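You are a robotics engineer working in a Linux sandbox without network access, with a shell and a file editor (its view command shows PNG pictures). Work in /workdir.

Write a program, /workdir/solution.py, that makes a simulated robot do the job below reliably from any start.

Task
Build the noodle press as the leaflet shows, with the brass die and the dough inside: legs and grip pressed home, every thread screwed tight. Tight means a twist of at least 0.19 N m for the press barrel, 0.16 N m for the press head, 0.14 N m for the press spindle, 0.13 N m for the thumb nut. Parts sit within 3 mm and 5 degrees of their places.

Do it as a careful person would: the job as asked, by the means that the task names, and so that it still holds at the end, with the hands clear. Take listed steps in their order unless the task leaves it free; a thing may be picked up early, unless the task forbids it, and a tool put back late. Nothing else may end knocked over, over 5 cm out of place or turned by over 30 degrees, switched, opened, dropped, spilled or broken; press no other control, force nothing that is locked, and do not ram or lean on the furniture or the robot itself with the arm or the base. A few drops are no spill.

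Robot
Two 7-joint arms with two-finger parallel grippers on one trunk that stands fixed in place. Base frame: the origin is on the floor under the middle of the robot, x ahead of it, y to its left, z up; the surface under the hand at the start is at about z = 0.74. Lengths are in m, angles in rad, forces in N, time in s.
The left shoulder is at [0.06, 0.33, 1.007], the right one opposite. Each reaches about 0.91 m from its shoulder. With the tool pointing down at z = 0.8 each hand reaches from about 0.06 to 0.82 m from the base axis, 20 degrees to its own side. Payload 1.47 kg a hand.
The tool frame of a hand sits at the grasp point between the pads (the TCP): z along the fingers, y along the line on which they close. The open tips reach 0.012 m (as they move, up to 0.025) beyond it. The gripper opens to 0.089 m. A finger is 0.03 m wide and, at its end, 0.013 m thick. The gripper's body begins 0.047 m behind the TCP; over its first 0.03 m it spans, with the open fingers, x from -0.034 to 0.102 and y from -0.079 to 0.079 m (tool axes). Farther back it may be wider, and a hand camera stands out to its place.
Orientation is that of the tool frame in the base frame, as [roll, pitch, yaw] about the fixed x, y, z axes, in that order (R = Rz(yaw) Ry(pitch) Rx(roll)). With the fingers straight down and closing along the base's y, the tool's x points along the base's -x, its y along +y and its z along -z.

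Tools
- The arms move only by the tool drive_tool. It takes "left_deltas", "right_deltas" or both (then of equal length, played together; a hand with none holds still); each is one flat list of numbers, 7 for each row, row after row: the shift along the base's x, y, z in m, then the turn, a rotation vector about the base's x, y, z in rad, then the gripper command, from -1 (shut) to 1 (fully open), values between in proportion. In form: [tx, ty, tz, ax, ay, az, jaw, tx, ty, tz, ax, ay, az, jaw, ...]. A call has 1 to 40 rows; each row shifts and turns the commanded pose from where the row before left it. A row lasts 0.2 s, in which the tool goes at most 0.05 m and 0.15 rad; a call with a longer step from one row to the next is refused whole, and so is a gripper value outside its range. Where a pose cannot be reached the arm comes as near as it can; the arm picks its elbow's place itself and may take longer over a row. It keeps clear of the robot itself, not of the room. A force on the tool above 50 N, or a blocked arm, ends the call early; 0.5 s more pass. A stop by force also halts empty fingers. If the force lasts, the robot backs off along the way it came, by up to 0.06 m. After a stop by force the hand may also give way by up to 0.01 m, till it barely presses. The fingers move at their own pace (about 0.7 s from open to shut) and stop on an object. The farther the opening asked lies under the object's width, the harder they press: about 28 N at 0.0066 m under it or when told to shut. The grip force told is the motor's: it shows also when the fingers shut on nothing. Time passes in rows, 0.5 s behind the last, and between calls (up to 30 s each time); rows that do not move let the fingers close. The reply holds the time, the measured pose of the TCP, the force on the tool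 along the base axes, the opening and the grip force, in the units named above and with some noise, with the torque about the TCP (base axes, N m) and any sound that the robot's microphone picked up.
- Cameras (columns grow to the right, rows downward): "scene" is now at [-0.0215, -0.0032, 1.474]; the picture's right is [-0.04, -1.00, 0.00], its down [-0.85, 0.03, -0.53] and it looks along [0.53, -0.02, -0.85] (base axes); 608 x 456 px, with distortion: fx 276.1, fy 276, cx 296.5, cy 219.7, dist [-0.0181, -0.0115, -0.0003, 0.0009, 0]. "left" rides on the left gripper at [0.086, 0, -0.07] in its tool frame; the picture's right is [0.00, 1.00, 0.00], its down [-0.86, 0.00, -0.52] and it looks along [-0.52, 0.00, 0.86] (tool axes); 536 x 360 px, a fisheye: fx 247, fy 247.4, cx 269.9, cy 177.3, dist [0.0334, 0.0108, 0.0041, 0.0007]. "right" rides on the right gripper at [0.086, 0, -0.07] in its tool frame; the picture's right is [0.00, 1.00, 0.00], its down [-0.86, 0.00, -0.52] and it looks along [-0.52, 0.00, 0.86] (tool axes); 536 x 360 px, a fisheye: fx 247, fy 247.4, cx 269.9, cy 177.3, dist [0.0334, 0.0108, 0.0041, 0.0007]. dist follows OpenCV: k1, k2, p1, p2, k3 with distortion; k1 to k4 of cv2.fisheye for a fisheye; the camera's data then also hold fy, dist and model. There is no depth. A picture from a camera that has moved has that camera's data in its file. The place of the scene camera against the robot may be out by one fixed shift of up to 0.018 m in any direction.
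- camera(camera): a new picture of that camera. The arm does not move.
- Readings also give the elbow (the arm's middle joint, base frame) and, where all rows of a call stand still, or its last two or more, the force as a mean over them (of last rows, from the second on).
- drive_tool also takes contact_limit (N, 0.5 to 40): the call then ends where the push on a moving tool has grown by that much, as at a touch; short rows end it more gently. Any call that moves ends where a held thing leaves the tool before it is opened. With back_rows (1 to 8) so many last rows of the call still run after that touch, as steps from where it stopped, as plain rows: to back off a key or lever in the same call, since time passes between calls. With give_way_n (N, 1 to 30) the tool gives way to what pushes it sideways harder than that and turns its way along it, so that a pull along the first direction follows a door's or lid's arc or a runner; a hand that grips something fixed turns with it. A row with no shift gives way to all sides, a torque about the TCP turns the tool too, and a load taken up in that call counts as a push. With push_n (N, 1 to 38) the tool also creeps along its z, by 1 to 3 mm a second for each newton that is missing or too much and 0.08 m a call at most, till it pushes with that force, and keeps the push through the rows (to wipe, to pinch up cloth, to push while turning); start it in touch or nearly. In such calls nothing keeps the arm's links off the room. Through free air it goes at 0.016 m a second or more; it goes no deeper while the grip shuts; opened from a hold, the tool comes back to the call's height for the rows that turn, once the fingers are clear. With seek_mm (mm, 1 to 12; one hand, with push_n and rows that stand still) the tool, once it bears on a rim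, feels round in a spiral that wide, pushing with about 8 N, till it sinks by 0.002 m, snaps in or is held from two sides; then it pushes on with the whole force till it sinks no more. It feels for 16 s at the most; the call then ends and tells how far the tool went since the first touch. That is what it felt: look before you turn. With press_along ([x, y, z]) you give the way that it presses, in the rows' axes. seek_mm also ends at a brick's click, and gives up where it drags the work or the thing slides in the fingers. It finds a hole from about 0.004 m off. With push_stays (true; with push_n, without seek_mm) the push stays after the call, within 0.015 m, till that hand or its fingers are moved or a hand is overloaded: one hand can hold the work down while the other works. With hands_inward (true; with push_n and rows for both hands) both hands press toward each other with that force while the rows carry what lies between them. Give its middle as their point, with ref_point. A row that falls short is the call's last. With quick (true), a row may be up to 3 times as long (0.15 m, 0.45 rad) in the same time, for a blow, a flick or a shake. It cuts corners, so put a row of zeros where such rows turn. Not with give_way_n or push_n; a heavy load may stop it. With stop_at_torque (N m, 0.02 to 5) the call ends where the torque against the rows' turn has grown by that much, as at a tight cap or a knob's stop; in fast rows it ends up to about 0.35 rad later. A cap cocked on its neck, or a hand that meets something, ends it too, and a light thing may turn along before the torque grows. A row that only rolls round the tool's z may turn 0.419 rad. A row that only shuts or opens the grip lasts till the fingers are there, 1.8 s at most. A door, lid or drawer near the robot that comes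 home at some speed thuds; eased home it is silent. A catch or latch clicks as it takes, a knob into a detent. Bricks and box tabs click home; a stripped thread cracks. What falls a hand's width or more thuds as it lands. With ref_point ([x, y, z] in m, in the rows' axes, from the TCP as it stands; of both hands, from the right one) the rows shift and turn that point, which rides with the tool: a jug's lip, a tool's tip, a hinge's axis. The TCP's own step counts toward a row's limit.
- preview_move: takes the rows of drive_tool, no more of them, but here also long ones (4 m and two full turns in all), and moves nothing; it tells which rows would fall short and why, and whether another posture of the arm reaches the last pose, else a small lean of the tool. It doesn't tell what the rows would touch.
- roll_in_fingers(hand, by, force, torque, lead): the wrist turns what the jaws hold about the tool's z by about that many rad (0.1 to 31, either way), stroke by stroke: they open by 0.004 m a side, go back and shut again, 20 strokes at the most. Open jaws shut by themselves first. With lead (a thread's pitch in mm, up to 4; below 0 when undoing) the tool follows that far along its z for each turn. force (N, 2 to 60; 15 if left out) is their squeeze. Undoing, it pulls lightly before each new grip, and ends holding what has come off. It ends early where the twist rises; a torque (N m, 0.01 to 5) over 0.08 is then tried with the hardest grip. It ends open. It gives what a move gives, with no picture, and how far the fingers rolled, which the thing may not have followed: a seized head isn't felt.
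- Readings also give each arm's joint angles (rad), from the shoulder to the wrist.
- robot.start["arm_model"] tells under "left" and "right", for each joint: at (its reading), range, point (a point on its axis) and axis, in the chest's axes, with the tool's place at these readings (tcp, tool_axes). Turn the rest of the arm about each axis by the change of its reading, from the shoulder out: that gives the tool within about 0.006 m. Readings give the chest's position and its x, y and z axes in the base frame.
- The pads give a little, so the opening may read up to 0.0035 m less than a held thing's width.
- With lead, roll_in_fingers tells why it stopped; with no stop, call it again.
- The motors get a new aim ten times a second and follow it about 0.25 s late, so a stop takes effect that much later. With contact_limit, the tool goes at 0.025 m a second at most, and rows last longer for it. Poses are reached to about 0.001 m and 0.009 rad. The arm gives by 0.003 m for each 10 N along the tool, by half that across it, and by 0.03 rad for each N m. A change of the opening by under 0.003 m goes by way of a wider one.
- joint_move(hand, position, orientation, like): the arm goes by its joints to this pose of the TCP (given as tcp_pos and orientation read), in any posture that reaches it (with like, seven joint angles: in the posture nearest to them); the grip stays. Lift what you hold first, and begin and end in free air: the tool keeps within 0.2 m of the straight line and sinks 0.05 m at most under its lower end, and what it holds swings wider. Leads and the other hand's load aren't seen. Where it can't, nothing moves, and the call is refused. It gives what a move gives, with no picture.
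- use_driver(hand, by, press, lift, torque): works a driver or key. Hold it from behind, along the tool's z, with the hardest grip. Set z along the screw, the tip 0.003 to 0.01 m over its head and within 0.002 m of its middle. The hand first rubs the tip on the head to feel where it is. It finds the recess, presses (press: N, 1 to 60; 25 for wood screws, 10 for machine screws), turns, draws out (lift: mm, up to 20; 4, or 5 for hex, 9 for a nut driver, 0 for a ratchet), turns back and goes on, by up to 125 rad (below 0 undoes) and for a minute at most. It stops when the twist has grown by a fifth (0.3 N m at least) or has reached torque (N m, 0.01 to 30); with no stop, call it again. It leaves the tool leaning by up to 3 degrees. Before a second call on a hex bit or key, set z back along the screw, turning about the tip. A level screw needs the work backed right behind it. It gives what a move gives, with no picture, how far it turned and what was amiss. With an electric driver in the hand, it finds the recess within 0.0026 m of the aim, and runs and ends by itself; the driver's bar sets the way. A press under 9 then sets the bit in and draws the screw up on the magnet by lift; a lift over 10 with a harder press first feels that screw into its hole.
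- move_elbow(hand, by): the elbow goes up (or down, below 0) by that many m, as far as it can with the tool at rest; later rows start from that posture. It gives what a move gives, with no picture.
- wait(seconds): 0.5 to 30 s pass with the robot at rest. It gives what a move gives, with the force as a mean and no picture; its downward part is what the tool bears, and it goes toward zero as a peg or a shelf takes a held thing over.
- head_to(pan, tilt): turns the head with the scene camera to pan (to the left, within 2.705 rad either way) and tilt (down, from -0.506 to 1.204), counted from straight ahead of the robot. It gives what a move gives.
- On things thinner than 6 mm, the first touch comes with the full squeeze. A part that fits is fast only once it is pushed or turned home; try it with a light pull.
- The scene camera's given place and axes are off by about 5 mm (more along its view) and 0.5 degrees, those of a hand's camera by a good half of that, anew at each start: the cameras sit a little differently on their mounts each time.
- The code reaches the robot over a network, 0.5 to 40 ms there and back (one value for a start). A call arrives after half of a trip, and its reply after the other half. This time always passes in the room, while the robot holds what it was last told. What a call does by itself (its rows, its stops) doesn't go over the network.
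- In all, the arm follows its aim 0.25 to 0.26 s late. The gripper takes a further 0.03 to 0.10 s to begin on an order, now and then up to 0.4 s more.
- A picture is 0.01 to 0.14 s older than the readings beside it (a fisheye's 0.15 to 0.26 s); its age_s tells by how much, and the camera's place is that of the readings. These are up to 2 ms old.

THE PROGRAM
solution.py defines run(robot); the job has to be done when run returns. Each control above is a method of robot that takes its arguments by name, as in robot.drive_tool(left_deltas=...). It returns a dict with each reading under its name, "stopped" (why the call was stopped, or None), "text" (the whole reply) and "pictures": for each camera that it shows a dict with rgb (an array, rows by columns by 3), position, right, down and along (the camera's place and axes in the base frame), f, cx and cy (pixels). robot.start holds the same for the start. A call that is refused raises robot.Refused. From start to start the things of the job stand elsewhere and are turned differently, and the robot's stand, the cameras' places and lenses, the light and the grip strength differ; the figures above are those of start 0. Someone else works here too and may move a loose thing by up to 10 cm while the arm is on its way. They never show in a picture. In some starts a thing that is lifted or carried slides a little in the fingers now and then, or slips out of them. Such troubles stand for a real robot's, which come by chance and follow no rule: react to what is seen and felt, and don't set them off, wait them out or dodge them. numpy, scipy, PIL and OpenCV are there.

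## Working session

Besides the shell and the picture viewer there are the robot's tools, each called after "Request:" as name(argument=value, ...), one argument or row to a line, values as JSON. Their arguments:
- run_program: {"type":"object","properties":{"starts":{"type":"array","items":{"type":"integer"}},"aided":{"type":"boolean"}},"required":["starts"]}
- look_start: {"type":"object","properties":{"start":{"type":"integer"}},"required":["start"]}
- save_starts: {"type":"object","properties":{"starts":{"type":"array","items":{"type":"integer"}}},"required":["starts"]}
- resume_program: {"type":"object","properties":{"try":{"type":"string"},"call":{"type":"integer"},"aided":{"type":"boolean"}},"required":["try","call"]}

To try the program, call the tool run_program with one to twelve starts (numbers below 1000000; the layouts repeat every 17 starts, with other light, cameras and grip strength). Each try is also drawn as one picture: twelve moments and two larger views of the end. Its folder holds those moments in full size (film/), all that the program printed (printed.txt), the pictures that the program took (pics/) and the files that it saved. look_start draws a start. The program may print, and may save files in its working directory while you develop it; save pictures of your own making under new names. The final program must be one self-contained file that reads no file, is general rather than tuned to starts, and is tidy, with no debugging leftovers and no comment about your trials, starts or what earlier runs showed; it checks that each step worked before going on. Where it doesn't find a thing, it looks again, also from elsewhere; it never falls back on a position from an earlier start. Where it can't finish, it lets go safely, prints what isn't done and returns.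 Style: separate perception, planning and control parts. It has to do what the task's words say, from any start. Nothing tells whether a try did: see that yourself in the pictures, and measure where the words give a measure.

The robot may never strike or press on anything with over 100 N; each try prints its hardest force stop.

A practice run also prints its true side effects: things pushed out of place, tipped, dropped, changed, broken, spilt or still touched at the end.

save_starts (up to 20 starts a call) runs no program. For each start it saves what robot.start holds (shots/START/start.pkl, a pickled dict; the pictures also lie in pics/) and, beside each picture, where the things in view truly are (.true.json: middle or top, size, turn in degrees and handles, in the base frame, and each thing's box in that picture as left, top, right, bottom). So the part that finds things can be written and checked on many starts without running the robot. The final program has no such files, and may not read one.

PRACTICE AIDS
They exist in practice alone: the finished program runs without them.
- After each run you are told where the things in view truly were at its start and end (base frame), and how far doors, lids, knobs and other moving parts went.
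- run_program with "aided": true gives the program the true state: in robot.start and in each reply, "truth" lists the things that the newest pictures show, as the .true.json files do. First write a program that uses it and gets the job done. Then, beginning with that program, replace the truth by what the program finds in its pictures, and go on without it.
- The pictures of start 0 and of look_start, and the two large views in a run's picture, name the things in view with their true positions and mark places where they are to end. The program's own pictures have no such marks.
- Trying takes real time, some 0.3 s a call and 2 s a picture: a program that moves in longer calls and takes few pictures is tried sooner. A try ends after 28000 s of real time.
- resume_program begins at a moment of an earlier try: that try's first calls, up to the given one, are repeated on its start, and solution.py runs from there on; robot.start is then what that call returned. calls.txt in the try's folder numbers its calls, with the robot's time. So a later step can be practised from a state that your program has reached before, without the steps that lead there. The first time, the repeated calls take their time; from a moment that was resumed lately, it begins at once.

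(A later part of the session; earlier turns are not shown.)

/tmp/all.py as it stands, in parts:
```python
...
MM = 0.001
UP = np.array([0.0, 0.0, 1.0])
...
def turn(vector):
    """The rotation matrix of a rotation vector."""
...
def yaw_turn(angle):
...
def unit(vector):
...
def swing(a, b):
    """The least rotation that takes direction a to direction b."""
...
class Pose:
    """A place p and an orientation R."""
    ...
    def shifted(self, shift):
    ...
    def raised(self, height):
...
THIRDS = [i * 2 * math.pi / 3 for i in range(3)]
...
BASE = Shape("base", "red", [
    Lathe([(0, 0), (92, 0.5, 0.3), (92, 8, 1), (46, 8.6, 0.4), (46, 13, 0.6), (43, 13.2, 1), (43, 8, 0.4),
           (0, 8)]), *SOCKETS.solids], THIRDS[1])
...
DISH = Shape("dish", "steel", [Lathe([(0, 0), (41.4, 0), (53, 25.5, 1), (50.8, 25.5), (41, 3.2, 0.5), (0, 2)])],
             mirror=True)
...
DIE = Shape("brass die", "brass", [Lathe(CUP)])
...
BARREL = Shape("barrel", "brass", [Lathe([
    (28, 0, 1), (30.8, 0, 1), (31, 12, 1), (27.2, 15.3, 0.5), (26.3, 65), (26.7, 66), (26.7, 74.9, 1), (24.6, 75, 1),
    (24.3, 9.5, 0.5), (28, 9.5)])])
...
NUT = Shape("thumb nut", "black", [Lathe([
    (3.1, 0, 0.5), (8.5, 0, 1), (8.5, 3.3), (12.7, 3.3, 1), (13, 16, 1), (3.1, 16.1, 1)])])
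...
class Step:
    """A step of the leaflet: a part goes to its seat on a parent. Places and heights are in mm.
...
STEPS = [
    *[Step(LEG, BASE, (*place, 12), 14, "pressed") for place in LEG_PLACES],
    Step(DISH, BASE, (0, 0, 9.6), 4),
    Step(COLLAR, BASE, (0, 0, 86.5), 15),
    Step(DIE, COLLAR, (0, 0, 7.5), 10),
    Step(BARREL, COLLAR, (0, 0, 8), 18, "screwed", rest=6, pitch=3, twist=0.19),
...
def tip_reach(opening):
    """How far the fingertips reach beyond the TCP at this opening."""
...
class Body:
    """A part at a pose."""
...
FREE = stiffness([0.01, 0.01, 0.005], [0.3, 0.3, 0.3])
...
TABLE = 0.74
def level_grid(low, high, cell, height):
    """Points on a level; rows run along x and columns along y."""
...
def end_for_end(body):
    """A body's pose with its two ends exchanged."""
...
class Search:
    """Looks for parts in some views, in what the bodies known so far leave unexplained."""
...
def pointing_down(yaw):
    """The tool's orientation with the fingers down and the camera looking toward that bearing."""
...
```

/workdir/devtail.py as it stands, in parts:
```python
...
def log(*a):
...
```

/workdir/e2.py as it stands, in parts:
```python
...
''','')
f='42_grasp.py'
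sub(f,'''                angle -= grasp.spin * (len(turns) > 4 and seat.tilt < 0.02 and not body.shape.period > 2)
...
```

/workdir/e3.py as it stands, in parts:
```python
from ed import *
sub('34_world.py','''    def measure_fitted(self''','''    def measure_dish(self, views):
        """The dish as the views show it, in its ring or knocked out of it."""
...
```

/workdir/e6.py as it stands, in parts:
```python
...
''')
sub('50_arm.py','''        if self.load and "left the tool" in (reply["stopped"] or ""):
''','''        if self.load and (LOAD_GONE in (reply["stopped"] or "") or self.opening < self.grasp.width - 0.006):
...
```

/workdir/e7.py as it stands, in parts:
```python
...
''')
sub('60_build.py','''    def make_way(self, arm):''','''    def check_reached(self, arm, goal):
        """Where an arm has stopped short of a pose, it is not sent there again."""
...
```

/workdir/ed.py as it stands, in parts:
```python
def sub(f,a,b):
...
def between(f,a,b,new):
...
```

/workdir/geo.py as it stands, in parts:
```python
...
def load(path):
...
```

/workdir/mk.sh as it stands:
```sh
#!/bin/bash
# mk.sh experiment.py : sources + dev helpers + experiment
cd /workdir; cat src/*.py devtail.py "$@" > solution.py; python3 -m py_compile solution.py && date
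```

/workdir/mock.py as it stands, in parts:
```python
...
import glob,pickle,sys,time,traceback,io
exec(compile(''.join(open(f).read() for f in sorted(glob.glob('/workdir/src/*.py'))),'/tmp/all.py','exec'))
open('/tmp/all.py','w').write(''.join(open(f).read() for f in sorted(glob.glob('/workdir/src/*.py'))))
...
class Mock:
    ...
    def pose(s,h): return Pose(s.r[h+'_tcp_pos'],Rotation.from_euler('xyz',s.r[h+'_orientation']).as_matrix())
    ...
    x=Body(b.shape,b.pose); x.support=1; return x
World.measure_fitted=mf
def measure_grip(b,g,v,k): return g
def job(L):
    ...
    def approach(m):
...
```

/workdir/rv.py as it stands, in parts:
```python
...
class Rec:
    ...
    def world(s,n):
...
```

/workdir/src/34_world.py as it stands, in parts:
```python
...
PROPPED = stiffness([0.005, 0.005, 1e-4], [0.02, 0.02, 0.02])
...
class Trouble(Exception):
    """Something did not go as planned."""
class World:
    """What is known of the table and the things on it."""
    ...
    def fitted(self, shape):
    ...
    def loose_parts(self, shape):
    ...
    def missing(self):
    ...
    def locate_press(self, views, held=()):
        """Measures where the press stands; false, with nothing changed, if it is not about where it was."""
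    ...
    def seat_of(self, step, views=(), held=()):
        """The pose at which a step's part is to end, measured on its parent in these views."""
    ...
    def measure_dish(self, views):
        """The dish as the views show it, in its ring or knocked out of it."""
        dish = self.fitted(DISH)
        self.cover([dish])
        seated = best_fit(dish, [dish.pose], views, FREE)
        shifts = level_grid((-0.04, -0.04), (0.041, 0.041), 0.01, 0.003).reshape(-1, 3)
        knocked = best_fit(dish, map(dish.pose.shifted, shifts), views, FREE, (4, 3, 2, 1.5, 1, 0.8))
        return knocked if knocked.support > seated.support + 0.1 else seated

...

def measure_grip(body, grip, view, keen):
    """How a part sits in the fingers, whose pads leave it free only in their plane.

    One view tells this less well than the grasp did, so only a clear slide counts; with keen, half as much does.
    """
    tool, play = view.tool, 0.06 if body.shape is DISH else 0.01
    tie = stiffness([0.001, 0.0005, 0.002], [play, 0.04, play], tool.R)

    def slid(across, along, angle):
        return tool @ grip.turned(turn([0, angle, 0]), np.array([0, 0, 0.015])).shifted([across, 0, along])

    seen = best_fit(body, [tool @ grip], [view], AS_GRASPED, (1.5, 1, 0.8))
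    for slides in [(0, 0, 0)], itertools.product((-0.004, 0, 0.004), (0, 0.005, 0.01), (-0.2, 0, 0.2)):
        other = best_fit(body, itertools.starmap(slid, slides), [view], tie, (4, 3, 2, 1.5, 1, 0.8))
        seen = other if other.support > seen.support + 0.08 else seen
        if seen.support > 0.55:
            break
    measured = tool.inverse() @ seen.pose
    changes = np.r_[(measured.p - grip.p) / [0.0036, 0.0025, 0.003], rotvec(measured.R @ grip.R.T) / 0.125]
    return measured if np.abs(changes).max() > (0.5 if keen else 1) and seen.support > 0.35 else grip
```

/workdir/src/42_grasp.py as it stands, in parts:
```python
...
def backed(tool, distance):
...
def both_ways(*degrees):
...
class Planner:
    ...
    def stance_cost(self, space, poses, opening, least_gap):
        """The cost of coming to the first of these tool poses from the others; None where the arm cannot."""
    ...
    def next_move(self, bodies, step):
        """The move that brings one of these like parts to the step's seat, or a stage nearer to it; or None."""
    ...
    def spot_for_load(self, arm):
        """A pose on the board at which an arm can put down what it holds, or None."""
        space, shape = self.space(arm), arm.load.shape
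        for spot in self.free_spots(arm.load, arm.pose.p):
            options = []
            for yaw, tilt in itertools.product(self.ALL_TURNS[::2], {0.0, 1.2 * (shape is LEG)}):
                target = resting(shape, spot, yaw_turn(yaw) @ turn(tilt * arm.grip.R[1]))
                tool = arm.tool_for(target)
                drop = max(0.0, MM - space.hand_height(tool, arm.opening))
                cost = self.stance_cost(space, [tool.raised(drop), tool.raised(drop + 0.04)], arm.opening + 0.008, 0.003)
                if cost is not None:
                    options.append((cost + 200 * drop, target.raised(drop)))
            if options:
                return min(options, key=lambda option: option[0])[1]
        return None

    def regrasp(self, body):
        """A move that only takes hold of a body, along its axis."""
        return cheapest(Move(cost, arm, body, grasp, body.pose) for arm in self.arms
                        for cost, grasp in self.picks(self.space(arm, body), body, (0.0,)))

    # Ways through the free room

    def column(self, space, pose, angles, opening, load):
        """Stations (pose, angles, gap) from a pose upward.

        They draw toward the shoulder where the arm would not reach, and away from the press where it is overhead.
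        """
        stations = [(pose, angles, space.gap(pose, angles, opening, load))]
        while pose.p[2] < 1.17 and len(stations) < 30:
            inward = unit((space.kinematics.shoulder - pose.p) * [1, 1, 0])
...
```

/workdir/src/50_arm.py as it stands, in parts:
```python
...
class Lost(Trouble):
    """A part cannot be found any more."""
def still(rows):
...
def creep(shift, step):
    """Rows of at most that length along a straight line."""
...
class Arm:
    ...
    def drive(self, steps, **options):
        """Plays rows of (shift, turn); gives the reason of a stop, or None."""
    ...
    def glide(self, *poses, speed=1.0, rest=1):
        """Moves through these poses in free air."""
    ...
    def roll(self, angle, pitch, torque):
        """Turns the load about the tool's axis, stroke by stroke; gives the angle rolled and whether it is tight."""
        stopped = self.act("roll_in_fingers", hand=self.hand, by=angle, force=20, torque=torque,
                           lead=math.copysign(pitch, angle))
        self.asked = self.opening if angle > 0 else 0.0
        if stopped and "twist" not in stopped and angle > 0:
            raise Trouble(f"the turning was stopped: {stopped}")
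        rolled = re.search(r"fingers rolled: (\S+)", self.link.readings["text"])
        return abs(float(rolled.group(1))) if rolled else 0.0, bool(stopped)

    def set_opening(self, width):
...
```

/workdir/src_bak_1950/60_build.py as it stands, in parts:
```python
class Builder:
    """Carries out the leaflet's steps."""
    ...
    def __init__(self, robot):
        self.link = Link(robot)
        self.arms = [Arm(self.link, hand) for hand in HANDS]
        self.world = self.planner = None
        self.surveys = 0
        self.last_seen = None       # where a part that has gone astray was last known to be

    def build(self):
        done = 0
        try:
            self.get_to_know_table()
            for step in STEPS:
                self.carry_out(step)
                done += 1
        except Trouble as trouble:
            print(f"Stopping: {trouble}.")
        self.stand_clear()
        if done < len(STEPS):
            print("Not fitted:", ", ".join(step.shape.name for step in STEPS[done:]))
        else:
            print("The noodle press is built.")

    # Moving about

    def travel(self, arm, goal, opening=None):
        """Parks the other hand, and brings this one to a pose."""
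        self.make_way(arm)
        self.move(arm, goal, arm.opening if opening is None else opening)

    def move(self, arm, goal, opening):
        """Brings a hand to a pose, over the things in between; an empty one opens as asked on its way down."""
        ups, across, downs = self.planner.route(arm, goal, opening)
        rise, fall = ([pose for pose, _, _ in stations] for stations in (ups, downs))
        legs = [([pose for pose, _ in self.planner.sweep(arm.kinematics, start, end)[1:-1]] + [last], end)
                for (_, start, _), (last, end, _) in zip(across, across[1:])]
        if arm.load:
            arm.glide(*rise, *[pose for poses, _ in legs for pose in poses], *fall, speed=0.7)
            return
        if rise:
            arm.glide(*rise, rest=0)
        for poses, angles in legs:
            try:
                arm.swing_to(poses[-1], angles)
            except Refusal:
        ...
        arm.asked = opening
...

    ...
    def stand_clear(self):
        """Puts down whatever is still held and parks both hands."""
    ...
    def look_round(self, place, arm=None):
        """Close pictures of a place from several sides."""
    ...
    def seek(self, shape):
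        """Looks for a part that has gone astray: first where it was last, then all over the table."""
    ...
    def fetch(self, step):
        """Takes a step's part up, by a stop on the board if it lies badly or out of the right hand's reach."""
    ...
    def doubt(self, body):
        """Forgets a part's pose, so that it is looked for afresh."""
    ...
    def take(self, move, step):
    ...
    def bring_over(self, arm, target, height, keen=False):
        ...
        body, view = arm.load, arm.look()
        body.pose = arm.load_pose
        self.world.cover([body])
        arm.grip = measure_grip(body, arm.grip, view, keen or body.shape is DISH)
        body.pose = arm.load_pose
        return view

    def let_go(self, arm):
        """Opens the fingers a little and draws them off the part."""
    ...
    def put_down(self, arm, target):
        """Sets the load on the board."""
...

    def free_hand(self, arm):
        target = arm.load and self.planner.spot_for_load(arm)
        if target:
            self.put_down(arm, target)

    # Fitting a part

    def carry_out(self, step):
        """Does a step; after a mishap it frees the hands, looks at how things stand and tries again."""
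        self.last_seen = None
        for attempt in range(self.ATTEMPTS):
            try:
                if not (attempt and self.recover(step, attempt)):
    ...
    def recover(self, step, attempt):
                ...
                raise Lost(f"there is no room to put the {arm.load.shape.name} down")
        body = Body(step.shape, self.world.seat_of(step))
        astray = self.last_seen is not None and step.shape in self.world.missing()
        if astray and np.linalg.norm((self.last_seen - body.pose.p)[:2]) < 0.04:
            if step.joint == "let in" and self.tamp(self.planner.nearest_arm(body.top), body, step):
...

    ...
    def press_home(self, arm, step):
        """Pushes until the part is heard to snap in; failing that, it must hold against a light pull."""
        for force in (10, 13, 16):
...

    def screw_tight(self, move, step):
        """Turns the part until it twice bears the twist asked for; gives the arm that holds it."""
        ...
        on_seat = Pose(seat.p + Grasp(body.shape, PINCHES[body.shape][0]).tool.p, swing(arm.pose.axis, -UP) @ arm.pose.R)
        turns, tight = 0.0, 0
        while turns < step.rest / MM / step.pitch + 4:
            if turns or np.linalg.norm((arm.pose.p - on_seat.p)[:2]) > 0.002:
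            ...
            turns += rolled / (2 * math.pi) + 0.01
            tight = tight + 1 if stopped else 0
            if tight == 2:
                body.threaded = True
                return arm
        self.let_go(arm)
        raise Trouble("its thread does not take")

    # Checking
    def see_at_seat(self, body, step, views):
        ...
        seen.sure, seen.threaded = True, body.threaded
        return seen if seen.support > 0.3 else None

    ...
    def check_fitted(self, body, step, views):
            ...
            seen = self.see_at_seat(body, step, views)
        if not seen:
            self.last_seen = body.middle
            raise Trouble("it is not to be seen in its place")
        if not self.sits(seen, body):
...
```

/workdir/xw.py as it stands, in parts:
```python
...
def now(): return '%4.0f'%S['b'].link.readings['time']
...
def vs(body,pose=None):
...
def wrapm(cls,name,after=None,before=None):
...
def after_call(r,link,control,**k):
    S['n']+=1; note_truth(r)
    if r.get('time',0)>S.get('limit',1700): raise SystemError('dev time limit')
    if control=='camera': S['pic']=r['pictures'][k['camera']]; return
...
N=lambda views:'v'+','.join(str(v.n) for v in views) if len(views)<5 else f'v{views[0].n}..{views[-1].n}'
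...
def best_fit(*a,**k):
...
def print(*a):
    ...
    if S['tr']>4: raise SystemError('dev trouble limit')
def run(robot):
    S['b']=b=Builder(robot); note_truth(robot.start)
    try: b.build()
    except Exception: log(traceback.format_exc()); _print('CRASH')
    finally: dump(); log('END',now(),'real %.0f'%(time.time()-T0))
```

```bash
cd /workdir; export OMP_NUM_THREADS=1 OPENBLAS_NUM_THREADS=1; cat > e4.py <<'E'
from ed import *
sub('34_world.py','seated = best_fit(dish, [dish.pose], views, FREE)','seated = best_fit(dish, [dish.pose], views, PROPPED)')
sub('34_world.py','''        shifts = level_grid((-0.04''','''        if seated.support > 0.6:
            return seated
        shifts = level_grid((-0.04''')
f='42_grasp.py'
between(f,'''            if options:
                return min(options, key=lambda option: option[0])[1]
        return None''','    def regrasp','''            if options:
                return min(options, key=lambda option: option[0])[1]
        raise Trouble(f"there is no room to put the {shape.name} down")

''')
sub(f,'''can put down what it holds, or None."""''','''can put down what it holds."""''')
sub(f,'''    # Ways through the free room
''','''    def push_on(self, dish, away):
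        """An arm, and three tool poses through which its shut fingers push the dish back from where it has slid."""
        options = []
        for arm in self.arms:
            space = self.space(arm, dish)
            for aside, lean, flip in itertools.product([0] + both_ways(10, 20, 35, 50), (0.45, 0.6, 0.75), (0, math.pi)):
                out = yaw_turn(aside) @ unit(away)
                leaning = yaw_turn(math.atan2(out[1], out[0])) @ turn([0, lean, 0])
                on_wall = dish.top + swing(UP, dish.pose.axis) @ (0.0502 * out - 0.006 * UP)
                touching = Pose(on_wall + leaning @ [0.0155, 0, tip_reach(0)], leaning @ pointing_down(flip))
                start, end = touching.shifted(0.008 * out), touching.shifted(-(away @ out + 0.002) * out)
                cost = self.stance_cost(space, [end, start, backed(start, 0.03)], 0.0, 0.001)
                if cost is not None:
                    options.append((cost + 8 * abs(aside), arm, (backed(start, 0.03), start, end)))
        if not options:
            raise Trouble("no hand gets at the dish")
        return min(options, key=lambda option: option[0])[1:]

    # Ways through the free room
''')
f='60_build.py'
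between(f,'    def build(self):','    # Moving about','''    def build(self):
        to_do = list(STEPS)
        try:
            self.get_to_know_table()
            while to_do:
                self.carry_out(to_do[0])
                to_do.pop(0)
            self.mind_dish()
            report = "The noodle press is built."
        except Exception as trouble:    # whatever it is, the hands must still let go and stand clear
            names = [step.shape.name for step in to_do] or [DISH.name]
            report = f"Stopped: {trouble}. Not in place: {', '.join(names)}."
        self.stand_clear()
        print(report)

''')
sub(f,"# where a part that has gone astray was last known to be","# where the part of the present step was last known to be")
between(f,'    def free_hand(self','    # Fitting a part','''    def free_hand(self, arm):
        """Sets any load on a free spot or, with no way there, on whatever lies under it."""
        try:
            if arm.load:
                self.put_down(arm, self.planner.spot_for_load(arm))
        except Trouble:
            if not arm.load:
                raise
            arm.drive(creep((TABLE - arm.pose.p[2]) * UP, 0.005), contact_limit=3)
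            self.let_go(arm)

''')
sub(f,'''        body.pose = arm.load_pose
        arm.set_opening(arm.grasp.loosened)
''','''        body.pose = arm.load_pose
        self.last_seen = body.middle
        arm.set_opening(arm.grasp.loosened)
''')
sub(f,'''            if arm.load:
                raise Lost(f"there is no room to put the {arm.load.shape.name} down")
        body = Body(step.shape, self.world.seat_of(step))
''','''        body = Body(step.shape, self.world.seat_of(step))
        body.threaded = step.joint == "screwed"
''')
between(f,'        """Pushes until the part is heard','    def screw_tight','''        """Pushes until the part is heard to snap in."""
        for force in (10, 13, 16):
            if not arm.snapped:
                arm.drive(still(4), push_n=force, press_along=[0, 0, -1])
        if not arm.snapped:
            arm.glide(arm.pose.raised(step.entry + 0.008), speed=0.2)
            raise Trouble("it does not snap home")

''')
sub(f,'''        turns, tight = 0.0, 0
        while turns < step.rest / MM / step.pitch + 4:''','''        turns, tight, body.threaded = 0.0, 0, True
        while tight < 2 and turns < step.rest / MM / step.pitch + 4:''')
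sub(f,'''            tight = tight + 1 if stopped else 0
            if tight == 2:
                body.threaded = True
                return arm
        self.let_go(arm)
        raise Trouble("its thread does not take")
''','''            if stopped and "twist" not in stopped:
                break
            tight = tight + 1 if stopped else 0
        if tight < 2:
            self.let_go(arm)
            raise Trouble("its thread does not draw tight")
        return arm
''')
sub('50_arm.py','''        if stopped and "twist" not in stopped and angle > 0:
            raise Trouble(f"the turning was stopped: {stopped}")
''','')
sub('50_arm.py','if rolled else 0.0, bool(stopped)','if rolled else 0.0, stopped')
sub('50_arm.py','gives the angle rolled and whether it is tight.','gives the angle rolled and the reason of a stop.')
sub(f,'seen.support > 0.3 else None','seen.support > 0.47 else None')
sub(f,'''        if not seen:
            self.last_seen = body.middle
''','''        if not seen:
''')
sub(f,'''

def run(robot):''','''
    def mind_dish(self):
        """A part that fell may have knocked the dish out of its ring: looks, and pushes it back."""
        step = next(step for step in STEPS if step.shape is DISH)
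        dish = self.world.fitted(DISH)
        for _ in range(self.ATTEMPTS):
            views = self.look_round(dish.middle)
            self.world.locate_press(views)
            dish.pose = self.world.seat_of(step)
            seen = self.world.measure_dish(views)
            away = (seen.middle - dish.middle) * [1, 1, 0]
            if seen.support < 0.4:
                raise Trouble("the dish is not to be seen")
            if np.linalg.norm(away) < 0.003:
                return
            dish.pose = seen.pose
            arm, (outside, start, end) = self.planner.push_on(dish, away)
            self.travel(arm, outside, 0.0)
            arm.glide(start, speed=0.4)
            arm.drive(creep(end.p - arm.pose.p, 0.002), contact_limit=3)
            arm.glide(start, outside, speed=0.4)
        raise Trouble("the dish does not go back into its ring")


def run(robot):''')
E
python3 e4.py
sed -i 's/raise SystemError(/raise SystemExit(/; s/except Exception: log(traceback/except BaseException: log(traceback/' xw.py
cat >> xw.py <<'E'
wrapm(World,'measure_dish',lambda r,w,v:log('  ',now(),'DISH',N(v),'s%.2f'%r.support,((r.middle-w.fitted(DISH).middle)*1e3).round(1),vs(r)))
wrapm(Planner,'push_on',lambda r,p,d,away:log('  ',now(),'PUSH',r[0].hand,away,r[1][2].p-r[1][1].p,r[1][1].axis))
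_sc=Builder.stand_clear
_co=Builder.carry_out
def _carry(b,step):
    try: _co(b,step)
    except Exception: log(traceback.format_exc()); raise
Builder.carry_out=_carry
E
cat > xd.py <<'E'
# ---- test: dish laid off its ring; parts turned upside down; unscrewing (development only)
S['limit']=2600; S['tr']=-6
NUM=int(os.getcwd().split('start')[-1]); RNG=np.random.default_rng(NUM)
del STEPS[7:]
_ins=Builder.insert; _chk=Builder.check_fitted; _seat=World.seat_of
def insert(b,move,step):
    if step.shape is DISH:
        d=(0.005,0.009,0.016,0.024)[NUM%4]; a=math.pi/3+THIRDS[int(RNG.integers(3))]+RNG.uniform(-1,1)*(1.0 if d<0.01 else 0.12)
        old=step.seat; step.seat=old.shifted([d*math.cos(a),d*math.sin(a),0.004]); log('DISH OFF',d,a)
        try: return _ins(b,move,step)
        finally: step.seat=old
    return _ins(b,move,step)
def check_fitted(b,body,step,views):
    if step.shape is DISH:
        body.pose=b.world.seat_of(step); b.world.press.append(body); return
    if step.shape is BARREL and NUM%2 and 'un' not in S:
        S['un']=1; raise Trouble('FAKE not seen')
    return _chk(b,body,step,views)
Builder.insert=insert; Builder.check_fitted=check_fitted
_settle=Search.settle
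def settle(s,body):
    r=_settle(s,body)
    if S.get('lie') is r.shape and r.pose.tilt>0.8:
        log('  true look',r.shape.name,r.pose.axis); r.pose=end_for_end(r)
    return r
Search.settle=settle
def flip_part(b,shape):
    """really turns a part upside down, by making the program believe that it is"""
    body=b.world.loose_parts(shape)[0]; step=[s for s in STEPS+ALL if s.shape is shape][0]
    b.world.confirm(body,b.look_round(body.middle)); body.pose=end_for_end(body); body.sure=True; S['lie']=shape
    conf=World.confirm; mg=globals()['measure_grip']
    def confirm(w,x,v):
        x.pose=end_for_end(x); r=conf(w,x,v); x.pose=end_for_end(x); return r
    World.confirm=confirm; globals()['measure_grip']=lambda body,grip,view,keen:grip
    try:
        for _ in range(4):
            if shape in b.world.missing(): b.seek(shape)
            body=b.world.loose_parts(shape)[0]
            if not body.sure: b.doubt(body); continue
            move=b.planner.next_move([body],step)
            if not move or move.final or not b.approach(move): break
            b.take(move,step); b.put_down(move.arm,move.target)
            if move.target.tilt<0.1: break
    except Trouble as t: log('flip failed',t)
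    World.confirm=conf; globals()['measure_grip']=mg; S['lie']=None
    for x in b.world.loose_parts(shape): b.doubt(x)
    log(now(),'!! FLIPPED',shape.name)
    b.seek(shape)
    for x in b.world.loose_parts(shape): log('   seen as',x.pose.axis,vs(x))
    move=b.fetch(step); b.free_hand(move.arm)
    b.seek(shape) if shape in b.world.missing() else b.look_round(b.world.loose_parts(shape)[0].middle)
    log(now(),'!! RIGHTED',shape.name,vs(b.world.loose_parts(shape)[0]))
ALL=[Step(NUT,BASE,(0,0,200),10.5)]
_gt=Builder.get_to_know_table
def get_to_know_table(b):
    _gt(b)
    try: flip_part(b,DIE if NUM%3 else NUT)
    except Trouble as t: log('flip test',t,traceback.format_exc())
Builder.get_to_know_table=get_to_know_table
E
./mk.sh xw.py xd.py; sed -i 's/^World.measure_fitted=mf/World.measure_fitted=mf/' mock.py; time python3 mock.py 0 5 11 14
```

```text
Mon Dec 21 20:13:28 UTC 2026
LAYOUT 0 missing [] survey t 40
   leg[l c-1.2] leg[l c-1.2] leg[l c-1.2] dish[l c0.7] collar[l c-0.7] brass die[r c0.9] barrel[r c-0.8] dough[r c0.7] piston[r c1.1] head[r c-1.2] spindle[l c-1.2] crank[l c0.9] thumb nut[r c-1.1] grip[r* c0.7 l-15 d6,r c-1.2]21s
   robot s 432 cpu 47
LAYOUT 5 missing [] survey t 40
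   leg[l c-1.2] leg[l c-1.2] leg[l c-1.2] dish[l c0.7] collar[l c-0.7] brass die[r c0.9] barrel[r c-1.2] dough[r c0.7] piston[r c1.1] head[l c-0.8] spindle[l c-1.2] crank[r c0.8] thumb nut[r c0.1 d-4] grip[r c-0.6]
   robot s 410 cpu 29
LAYOUT 11 missing [] survey t 40
   leg[l c-1.2] leg[l c-1.1] leg[l c-1.2] dish[l c0.7] collar[l c-0.7] brass die[r c1.2] barrel[r c-1.2] dough[r c1.2] piston[r c1.1] head[r c-1.2] spindle[l c-1.2] crank[r* c2.3 l-15 d10,r c0.4]8s thumb nut[l* c3.1 l45,l c-1.1]31s BAD22 grip[r c-1.2]
   robot s 456 cpu 65
LAYOUT 14 missing [] survey t 38
   leg[l c-1.0] leg[l c-1.2] leg[l c-1.2] dish[l c0.7] collar[l c-0.6] brass die[l c0.9] barrel[r c-0.8] dough[l c0.7] piston[r c1.3] head[r c-0.8] spindle[l c-1.2] crank[r c2.2] thumb nut[l c-1.1] grip[l c-1.2]
   robot s 419 cpu 29
real	1m34.553s
user	2m40.425s
sys	0m5.532s
```

```bash
cd /workdir; export OMP_NUM_THREADS=1 OPENBLAS_NUM_THREADS=1; sed 's#/workdir/src/#/workdir/src_bak_1950/#g; s#/tmp/all.py#/tmp/all2.py#g' mock.py > mock_old.py; (python3 mock_old.py 11 > /tmp/o1.txt &) ; cat > g22.py <<'E'
from mock import *
import mock
_d=Mock.drive_tool
def d(s,left_deltas=None,right_deltas=None,**o):
    bad=s.bad; h='left' if left_deltas else 'right'; P=s.pose(h); r=_d(s,left_deltas,right_deltas,**o)
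    if s.bad>bad: print(h,s.bad-bad,len(left_deltas or right_deltas)//7,P.p,'->',s.pose(h).p,P.axis,[f.name for f in traceback.extract_stack()[-9:-3]],s.r[h+'_joint angles'])
    return r
Mock.drive_tool=d
print(job(11))
E
python3 g22.py; cat /tmp/o1.txt
```

```text
left 6 40 [ 0.269 -0.182  0.807] -> [0.464 0.078 0.809] [ 0.19  -0.153 -0.97 ] ['put_down', 'bring_over', 'travel', 'move', 'glide', 'drive'] [ 0.7   -0.195  0.     2.313  2.666 -0.275 -2.557]
left 2 2 [0.464 0.078 0.809] -> [0.464 0.078 0.804] [ 0.612 -0.354 -0.707] ['put_down', 'bring_over', 'travel', 'move', 'glide', 'drive'] [ 0.7   -0.195  0.     2.313  2.666 -0.275 -2.557]
left 2 2 [0.464 0.078 0.804] -> [0.464 0.078 0.787] [ 0.612 -0.354 -0.707] ['job', 'fit', 'fetch', 'put_down', 'glide', 'drive'] [ 0.7   -0.195  0.     2.313  2.666 -0.275 -2.557]
left 7 7 [0.464 0.078 0.787] -> [0.464 0.078 0.773] [ 0.612 -0.354 -0.707] ['<module>', 'job', 'fit', 'fetch', 'put_down', 'drive'] [ 0.7   -0.195  0.     2.313  2.666 -0.275 -2.557]
left 1 1 [0.464 0.078 0.773] -> [0.464 0.078 0.773] [ 0.612 -0.354 -0.707] ['fetch', 'put_down', '<lambda>', 'let_go', 'set_opening', 'drive'] [ 0.7   -0.195  0.     2.313  2.666 -0.275 -2.557]
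left 4 4 [0.464 0.078 0.773] -> [0.447 0.088 0.793] [ 0.612 -0.354 -0.707] ['fetch', 'put_down', '<lambda>', 'let_go', 'glide', 'drive'] [ 0.7   -0.195  0.     2.313  2.666 -0.275 -2.557]
LAYOUT 11 missing [] survey t 40
   leg[l c-1.2] leg[l c-1.1] leg[l c-1.2] dish[l c0.7] collar[l c-0.7] brass die[r c1.2] barrel[r c-1.2] dough[r c1.2] piston[r c1.1] head[r c-1.2] spindle[l c-1.2] crank[r* c2.3 l-15 d10,r c0.4]9s thumb nut[l* c3.1 l45,l c-1.1]37s BAD22 grip[r c-1.2]
   robot s 456 cpu 76
```

Request:
run_program(
  starts=[120,121,122,123,126,127],
  aided=true,
)

```text
start 120: the program ran to its end; ended at 676 s after 287 calls; force stops 0; side effects: none; picture: runs/029_start120/film.png
truly, at the start (base frame, m): press base middle [0.43, 0.02, 0.763], turned -90.0 degrees; noodle dish middle [0.448, 0.389, 0.763], turned -117.0 degrees; three-armed collar middle [0.401, 0.22, 0.758], turned -84.0 degrees; brass die middle [0.472, -0.266, 0.759], turned -50.0 degrees; rice dough middle [0.506, -0.373, 0.77], turned 36.0 degrees; piston middle [0.609, -0.429, 0.759], turned -44.0 degrees; crank middle [0.46, -0.435, 0.754], turned 8.0 degrees; press leg middle [0.58, 0.4, 0.81], turned -90.0 degrees; press leg middle [0.58, 0.33, 0.81], turned -90.0 degrees; press leg middle [0.58, 0.26, 0.81], turned -90.0 degrees; press barrel middle [0.598, 0.018, 0.787], turned -126.0 degrees; press head middle [0.548, -0.173, 0.767], turned 119.0 degrees; press spindle middle [0.663, 0.293, 0.786], turned -150.0 degrees; thumb nut middle [0.272, -0.047, 0.748], turned -24.0 degrees; wooden grip middle [0.383, -0.42, 0.757], turned 14.0 degrees; steel die middle [0.425, -0.135, 0.759], turned -90.0 degrees
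truly, at the end (base frame, m): press base middle [0.43, 0.02, 0.763], turned -90.0 degrees; noodle dish middle [0.431, 0.021, 0.773], turned 151.0 degrees; three-armed collar middle [0.448, 0.02, 0.845], turned -89.0 degrees; rice dough middle [0.506, -0.373, 0.77], turned 36.0 degrees; piston middle [0.609, -0.43, 0.759], turned -45.0 degrees; crank middle [0.46, -0.435, 0.754], turned 8.0 degrees; press leg middle [0.394, -0.042, 0.807], turned -150.0 degrees; press leg middle [0.394, 0.083, 0.807], turned -165.0 degrees; press leg middle [0.502, 0.02, 0.807], turned -75.0 degrees; press barrel middle [0.43, 0.02, 0.882], turned -139.0 degrees; press head middle [0.548, -0.173, 0.767], turned 119.0 degrees; press spindle middle [0.663, 0.293, 0.786], turned -150.0 degrees; thumb nut middle [0.341, -0.179, 0.758], turned -175.0 degrees; wooden grip middle [0.383, -0.42, 0.757], turned 14.0 degrees; orange t-shirt middle [0.388, 0.612, 0.778]; wooden block middle [0.58, 0.295, 0.765], turned -90.0 degrees
The noodle press is built.

start 121: the program ran to its end; ended at 130 s after 53 calls; force stops 0; side effects: none; picture: runs/029_start121/film.png
truly, at the start (base frame, m): press base middle [0.426, 0.1, 0.763], turned 180.0 degrees; noodle dish middle [0.332, 0.482, 0.763], turned 35.0 degrees; three-armed collar middle [0.441, 0.311, 0.758], turned -75.0 degrees; brass die middle [0.381, -0.136, 0.759], turned 144.0 degrees; rice dough middle [0.596, -0.303, 0.77], turned -139.0 degrees; piston middle [0.56, -0.22, 0.764], turned -21.0 degrees; crank middle [0.288, 0.204, 0.764], turned 101.0 degrees; press leg middle [0.572, 0.501, 0.81], turned -89.0 degrees; press leg middle [0.573, 0.431, 0.81], turned -89.0 degrees; press leg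 middle [0.574, 0.361, 0.81], turned -89.0 degrees; press barrel middle [0.425, -0.293, 0.787], turned 162.0 degrees; press head middle [0.554, -0.131, 0.767], turned -54.0 degrees; press spindle middle [0.567, 0.141, 0.796], turned -120.0 degrees; thumb nut middle [0.265, -0.077, 0.752], turned 95.0 degrees; wooden grip middle [0.626, -0.187, 0.766], turned 139.0 degrees; steel die middle [0.423, -0.036, 0.759], turned -89.0 degrees
truly, at the end (base frame, m): press base middle [0.426, 0.1, 0.763], turned 180.0 degrees; noodle dish middle [0.332, 0.482, 0.763], turned 35.0 degrees; three-armed collar middle [0.441, 0.311, 0.758], turned -75.0 degrees; brass die middle [0.381, -0.136, 0.759], turned 144.0 degrees; rice dough middle [0.596, -0.303, 0.77], turned -139.0 degrees; piston middle [0.56, -0.22, 0.764], turned -21.0 degrees; crank middle [0.288, 0.204, 0.764], turned 101.0 degrees; press leg middle [0.572, 0.501, 0.81], turned -89.0 degrees; press leg middle [0.573, 0.431, 0.81], turned -89.0 degrees; press leg middle [0.574, 0.361, 0.81], turned -89.0 degrees; press barrel middle [0.425, -0.293, 0.787], turned 162.0 degrees; press head middle [0.554, -0.131, 0.767], turned -54.0 degrees; press spindle middle [0.567, 0.141, 0.796], turned -120.0 degrees; thumb nut middle [0.265, -0.077, 0.752], turned 95.0 degrees; wooden grip middle [0.626, -0.187, 0.766], turned 139.0 degrees; wooden block middle [0.574, 0.396, 0.765], turned -89.0 degrees
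Stopped: generator raised StopIteration. Not in place: leg, leg, leg, dish, collar, brass die, barrel.

start 122: the program ran to its end; ended at 130 s after 53 calls; force stops 0; side effects: none; picture: runs/029_start122/film.png
truly, at the start (base frame, m): press base middle [0.38, 0.02, 0.763], turned -90.0 degrees; noodle dish middle [0.353, 0.394, 0.763], turned 77.0 degrees; three-armed collar middle [0.396, 0.219, 0.758], turned -162.0 degrees; brass die middle [0.421, -0.27, 0.759], turned 38.0 degrees; rice dough middle [0.412, -0.34, 0.77], turned -105.0 degrees; piston middle [0.319, -0.408, 0.764], turned 147.0 degrees; crank middle [0.271, -0.315, 0.764], turned -26.0 degrees; press leg middle [0.53, 0.4, 0.81], turned -90.0 degrees; press leg middle [0.53, 0.33, 0.81], turned -90.0 degrees; press leg middle [0.53, 0.26, 0.81], turned -90.0 degrees; press barrel middle [0.538, 0.037, 0.787], turned 166.0 degrees; press head middle [0.516, -0.271, 0.767], turned -23.0 degrees; press spindle middle [0.616, 0.325, 0.786], turned -81.0 degrees; thumb nut middle [0.297, -0.236, 0.758], turned 39.0 degrees; wooden grip middle [0.449, -0.43, 0.75], turned 167.0 degrees; steel die middle [0.375, -0.135, 0.759], turned -90.0 degrees
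truly, at the end (base frame, m): press base middle [0.38, 0.02, 0.763], turned -90.0 degrees; noodle dish middle [0.353, 0.394, 0.763], turned 77.0 degrees; three-armed collar middle [0.396, 0.219, 0.758], turned -162.0 degrees; brass die middle [0.421, -0.27, 0.759], turned 38.0 degrees; rice dough middle [0.412, -0.34, 0.77], turned -105.0 degrees; piston middle [0.319, -0.408, 0.764], turned 147.0 degrees; crank middle [0.271, -0.315, 0.764], turned -26.0 degrees; press leg middle [0.53, 0.4, 0.81], turned -90.0 degrees; press leg middle [0.53, 0.33, 0.81], turned -90.0 degrees; press leg middle [0.53, 0.26, 0.81], turned -90.0 degrees; press barrel middle [0.538, 0.037, 0.787], turned 166.0 degrees; press head middle [0.516, -0.271, 0.767], turned -23.0 degrees; press spindle middle [0.616, 0.325, 0.786], turned -81.0 degrees; thumb nut middle [0.297, -0.236, 0.758], turned 39.0 degrees; wooden grip middle [0.449, -0.43, 0.75], turned 167.0 degrees; orange t-shirt middle [0.338, 0.612, 0.778]
Stopped: generator raised StopIteration. Not in place: leg, leg, leg, dish, collar, brass die, barrel.

start 123: the program ran to its end; ended at 934 s after 345 calls; force stops 0; side effects: none; picture: runs/029_start123/film.png
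truly, at the start (base frame, m): press base middle [0.48, 0.02, 0.763], turned -90.0 degrees; noodle dish middle [0.389, 0.368, 0.763], turned -78.0 degrees; three-armed collar middle [0.448, 0.21, 0.758], turned -90.0 degrees; brass die middle [0.651, -0.248, 0.759], turned -127.0 degrees; rice dough middle [0.365, -0.406, 0.77], turned -106.0 degrees; piston middle [0.324, -0.343, 0.761], turned 173.0 degrees; crank middle [0.348, -0.021, 0.764], turned 103.0 degrees; press leg middle [0.63, 0.4, 0.81], turned -90.0 degrees; press leg middle [0.63, 0.33, 0.81], turned -90.0 degrees; press leg middle [0.63, 0.26, 0.81], turned -90.0 degrees; press barrel middle [0.318, -0.215, 0.784], turned -4.0 degrees; press head middle [0.546, -0.35, 0.767], turned -180.0 degrees; press spindle middle [0.313, 0.276, 0.786], turned -168.0 degrees; thumb nut middle [0.604, -0.438, 0.748], turned -168.0 degrees; wooden grip middle [0.456, -0.396, 0.766], turned -77.0 degrees; steel die middle [0.475, -0.135, 0.759], turned -90.0 degrees
truly, at the end (base frame, m): press base middle [0.48, 0.02, 0.763], turned -90.0 degrees; noodle dish middle [0.48, 0.019, 0.773], turned -165.0 degrees; three-armed collar middle [0.498, 0.02, 0.845], turned -90.0 degrees; rice dough middle [0.365, -0.406, 0.77], turned -106.0 degrees; piston middle [0.323, -0.343, 0.76], turned 172.0 degrees; crank middle [0.348, -0.021, 0.764], turned 103.0 degrees; press leg middle [0.444, -0.042, 0.807], turned -134.0 degrees; press leg middle [0.444, 0.082, 0.807], turned -165.0 degrees; press leg middle [0.552, 0.02, 0.807], turned -75.0 degrees; press barrel middle [0.48, 0.02, 0.882], turned -13.0 degrees; press head middle [0.546, -0.35, 0.767], turned -180.0 degrees; press spindle middle [0.313, 0.276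, 0.786], turned -168.0 degrees; thumb nut middle [0.631, -0.06, 0.758], turned 125.0 degrees; wooden grip middle [0.456, -0.396, 0.766], turned -77.0 degrees; orange t-shirt middle [0.439, 0.612, 0.778]
Fitting the barrel: FAKE not seen.
The noodle press is built.

start 126: the program ran to its end; ended at 531 s after 232 calls; force stops 0; side effects: none; picture: runs/029_start126/film.png
truly, at the start (base frame, m): press base middle [0.348, 0.007, 0.763], turned -179.0 degrees; noodle dish middle [0.34, 0.392, 0.763], turned -73.0 degrees; three-armed collar middle [0.378, 0.219, 0.758], turned 147.0 degrees; brass die middle [0.521, -0.372, 0.759], turned -66.0 degrees; rice dough middle [0.294, -0.255, 0.77], turned 87.0 degrees; piston middle [0.486, -0.175, 0.764], turned -77.0 degrees; crank middle [0.312, -0.152, 0.764], turned 94.0 degrees; press leg middle [0.53, 0.4, 0.81], turned -90.0 degrees; press leg middle [0.53, 0.33, 0.81], turned -90.0 degrees; press leg middle [0.53, 0.26, 0.81], turned -90.0 degrees; press barrel middle [0.551, -0.017, 0.787], turned 152.0 degrees; press head middle [0.294, -0.399, 0.767], turned -135.0 degrees; press spindle middle [0.594, 0.082, 0.786], turned 178.0 degrees; thumb nut middle [0.434, -0.3, 0.758], turned 42.0 degrees; wooden grip middle [0.492, -0.433, 0.757], turned 97.0 degrees; noodle press leaflet middle [0.741, -0.171, 0.873], turned -86.0 degrees
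truly, at the end (base frame, m): press base middle [0.348, 0.007, 0.763], turned -179.0 degrees; noodle dish middle [0.348, 0.006, 0.773], turned -145.0 degrees; three-armed collar middle [0.332, 0.016, 0.845], turned 61.0 degrees; brass die middle [0.348, 0.007, 0.853], turned -65.0 degrees; rice dough middle [0.294, -0.255, 0.77], turned 87.0 degrees; piston middle [0.486, -0.175, 0.764], turned -77.0 degrees; crank middle [0.312, -0.152, 0.764], turned 94.0 degrees; press leg middle [0.349, -0.065, 0.807], turned -165.0 degrees; press leg middle [0.285, 0.042, 0.807], turned 166.0 degrees; press leg middle [0.41, 0.044, 0.807], turned -89.0 degrees; press barrel middle [0.348, 0.007, 0.882], turned 169.0 degrees; press head middle [0.294, -0.399, 0.767], turned -135.0 degrees; press spindle middle [0.594, 0.082, 0.786], turned 178.0 degrees; thumb nut middle [0.49, -0.282, 0.758], turned 72.0 degrees; wooden grip middle [0.492, -0.433, 0.757], turned 97.0 degrees; orange t-shirt middle [0.338, 0.612, 0.778]
The noodle press is built.

start 127: the program ran to its end; ended at 134 s after 55 calls; force stops 0; side effects: none; picture: runs/029_start127/film.png
truly, at the start (base frame, m): press base middle [0.48, 0.07, 0.763], turned -90.0 degrees; noodle dish middle [0.381, 0.455, 0.763], turned -89.0 degrees; three-armed collar middle [0.475, 0.283, 0.758], turned -70.0 degrees; brass die middle [0.656, -0.077, 0.759], turned -98.0 degrees; rice dough middle [0.653, -0.342, 0.77], turned 96.0 degrees; piston middle [0.585, -0.098, 0.764], turned -19.0 degrees; crank middle [0.321, -0.216, 0.76], turned -111.0 degrees; press leg middle [0.63, 0.45, 0.81], turned -90.0 degrees; press leg middle [0.63, 0.38, 0.81], turned -90.0 degrees; press leg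 middle [0.63, 0.31, 0.81], turned -90.0 degrees; press barrel middle [0.384, -0.112, 0.787], turned 69.0 degrees; press head middle [0.498, -0.196, 0.767], turned -93.0 degrees; press spindle middle [0.669, 0.023, 0.796], turned 47.0 degrees; thumb nut middle [0.446, -0.38, 0.748], turned -16.0 degrees; wooden grip middle [0.626, -0.201, 0.766], turned 131.0 degrees; steel die middle [0.475, -0.085, 0.759], turned -90.0 degrees
truly, at the end (base frame, m): press base middle [0.48, 0.07, 0.763], turned -90.0 degrees; noodle dish middle [0.381, 0.455, 0.763], turned -89.0 degrees; three-armed collar middle [0.475, 0.283, 0.758], turned -70.0 degrees; brass die middle [0.656, -0.077, 0.759], turned -98.0 degrees; rice dough middle [0.653, -0.342, 0.77], turned 96.0 degrees; piston middle [0.585, -0.098, 0.764], turned -19.0 degrees; crank middle [0.321, -0.216, 0.76], turned -111.0 degrees; press leg middle [0.63, 0.45, 0.81], turned -90.0 degrees; press leg middle [0.63, 0.38, 0.81], turned -90.0 degrees; press leg middle [0.63, 0.31, 0.81], turned -90.0 degrees; press barrel middle [0.384, -0.112, 0.787], turned 69.0 degrees; press head middle [0.498, -0.196, 0.767], turned -93.0 degrees; press spindle middle [0.669, 0.023, 0.796], turned 47.0 degrees; thumb nut middle [0.446, -0.38, 0.748], turned -16.0 degrees; wooden grip middle [0.626, -0.201, 0.766], turned 131.0 degrees
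Stopped: generator raised StopIteration. Not in place: leg, leg, leg, dish, collar, brass die, barrel.
```

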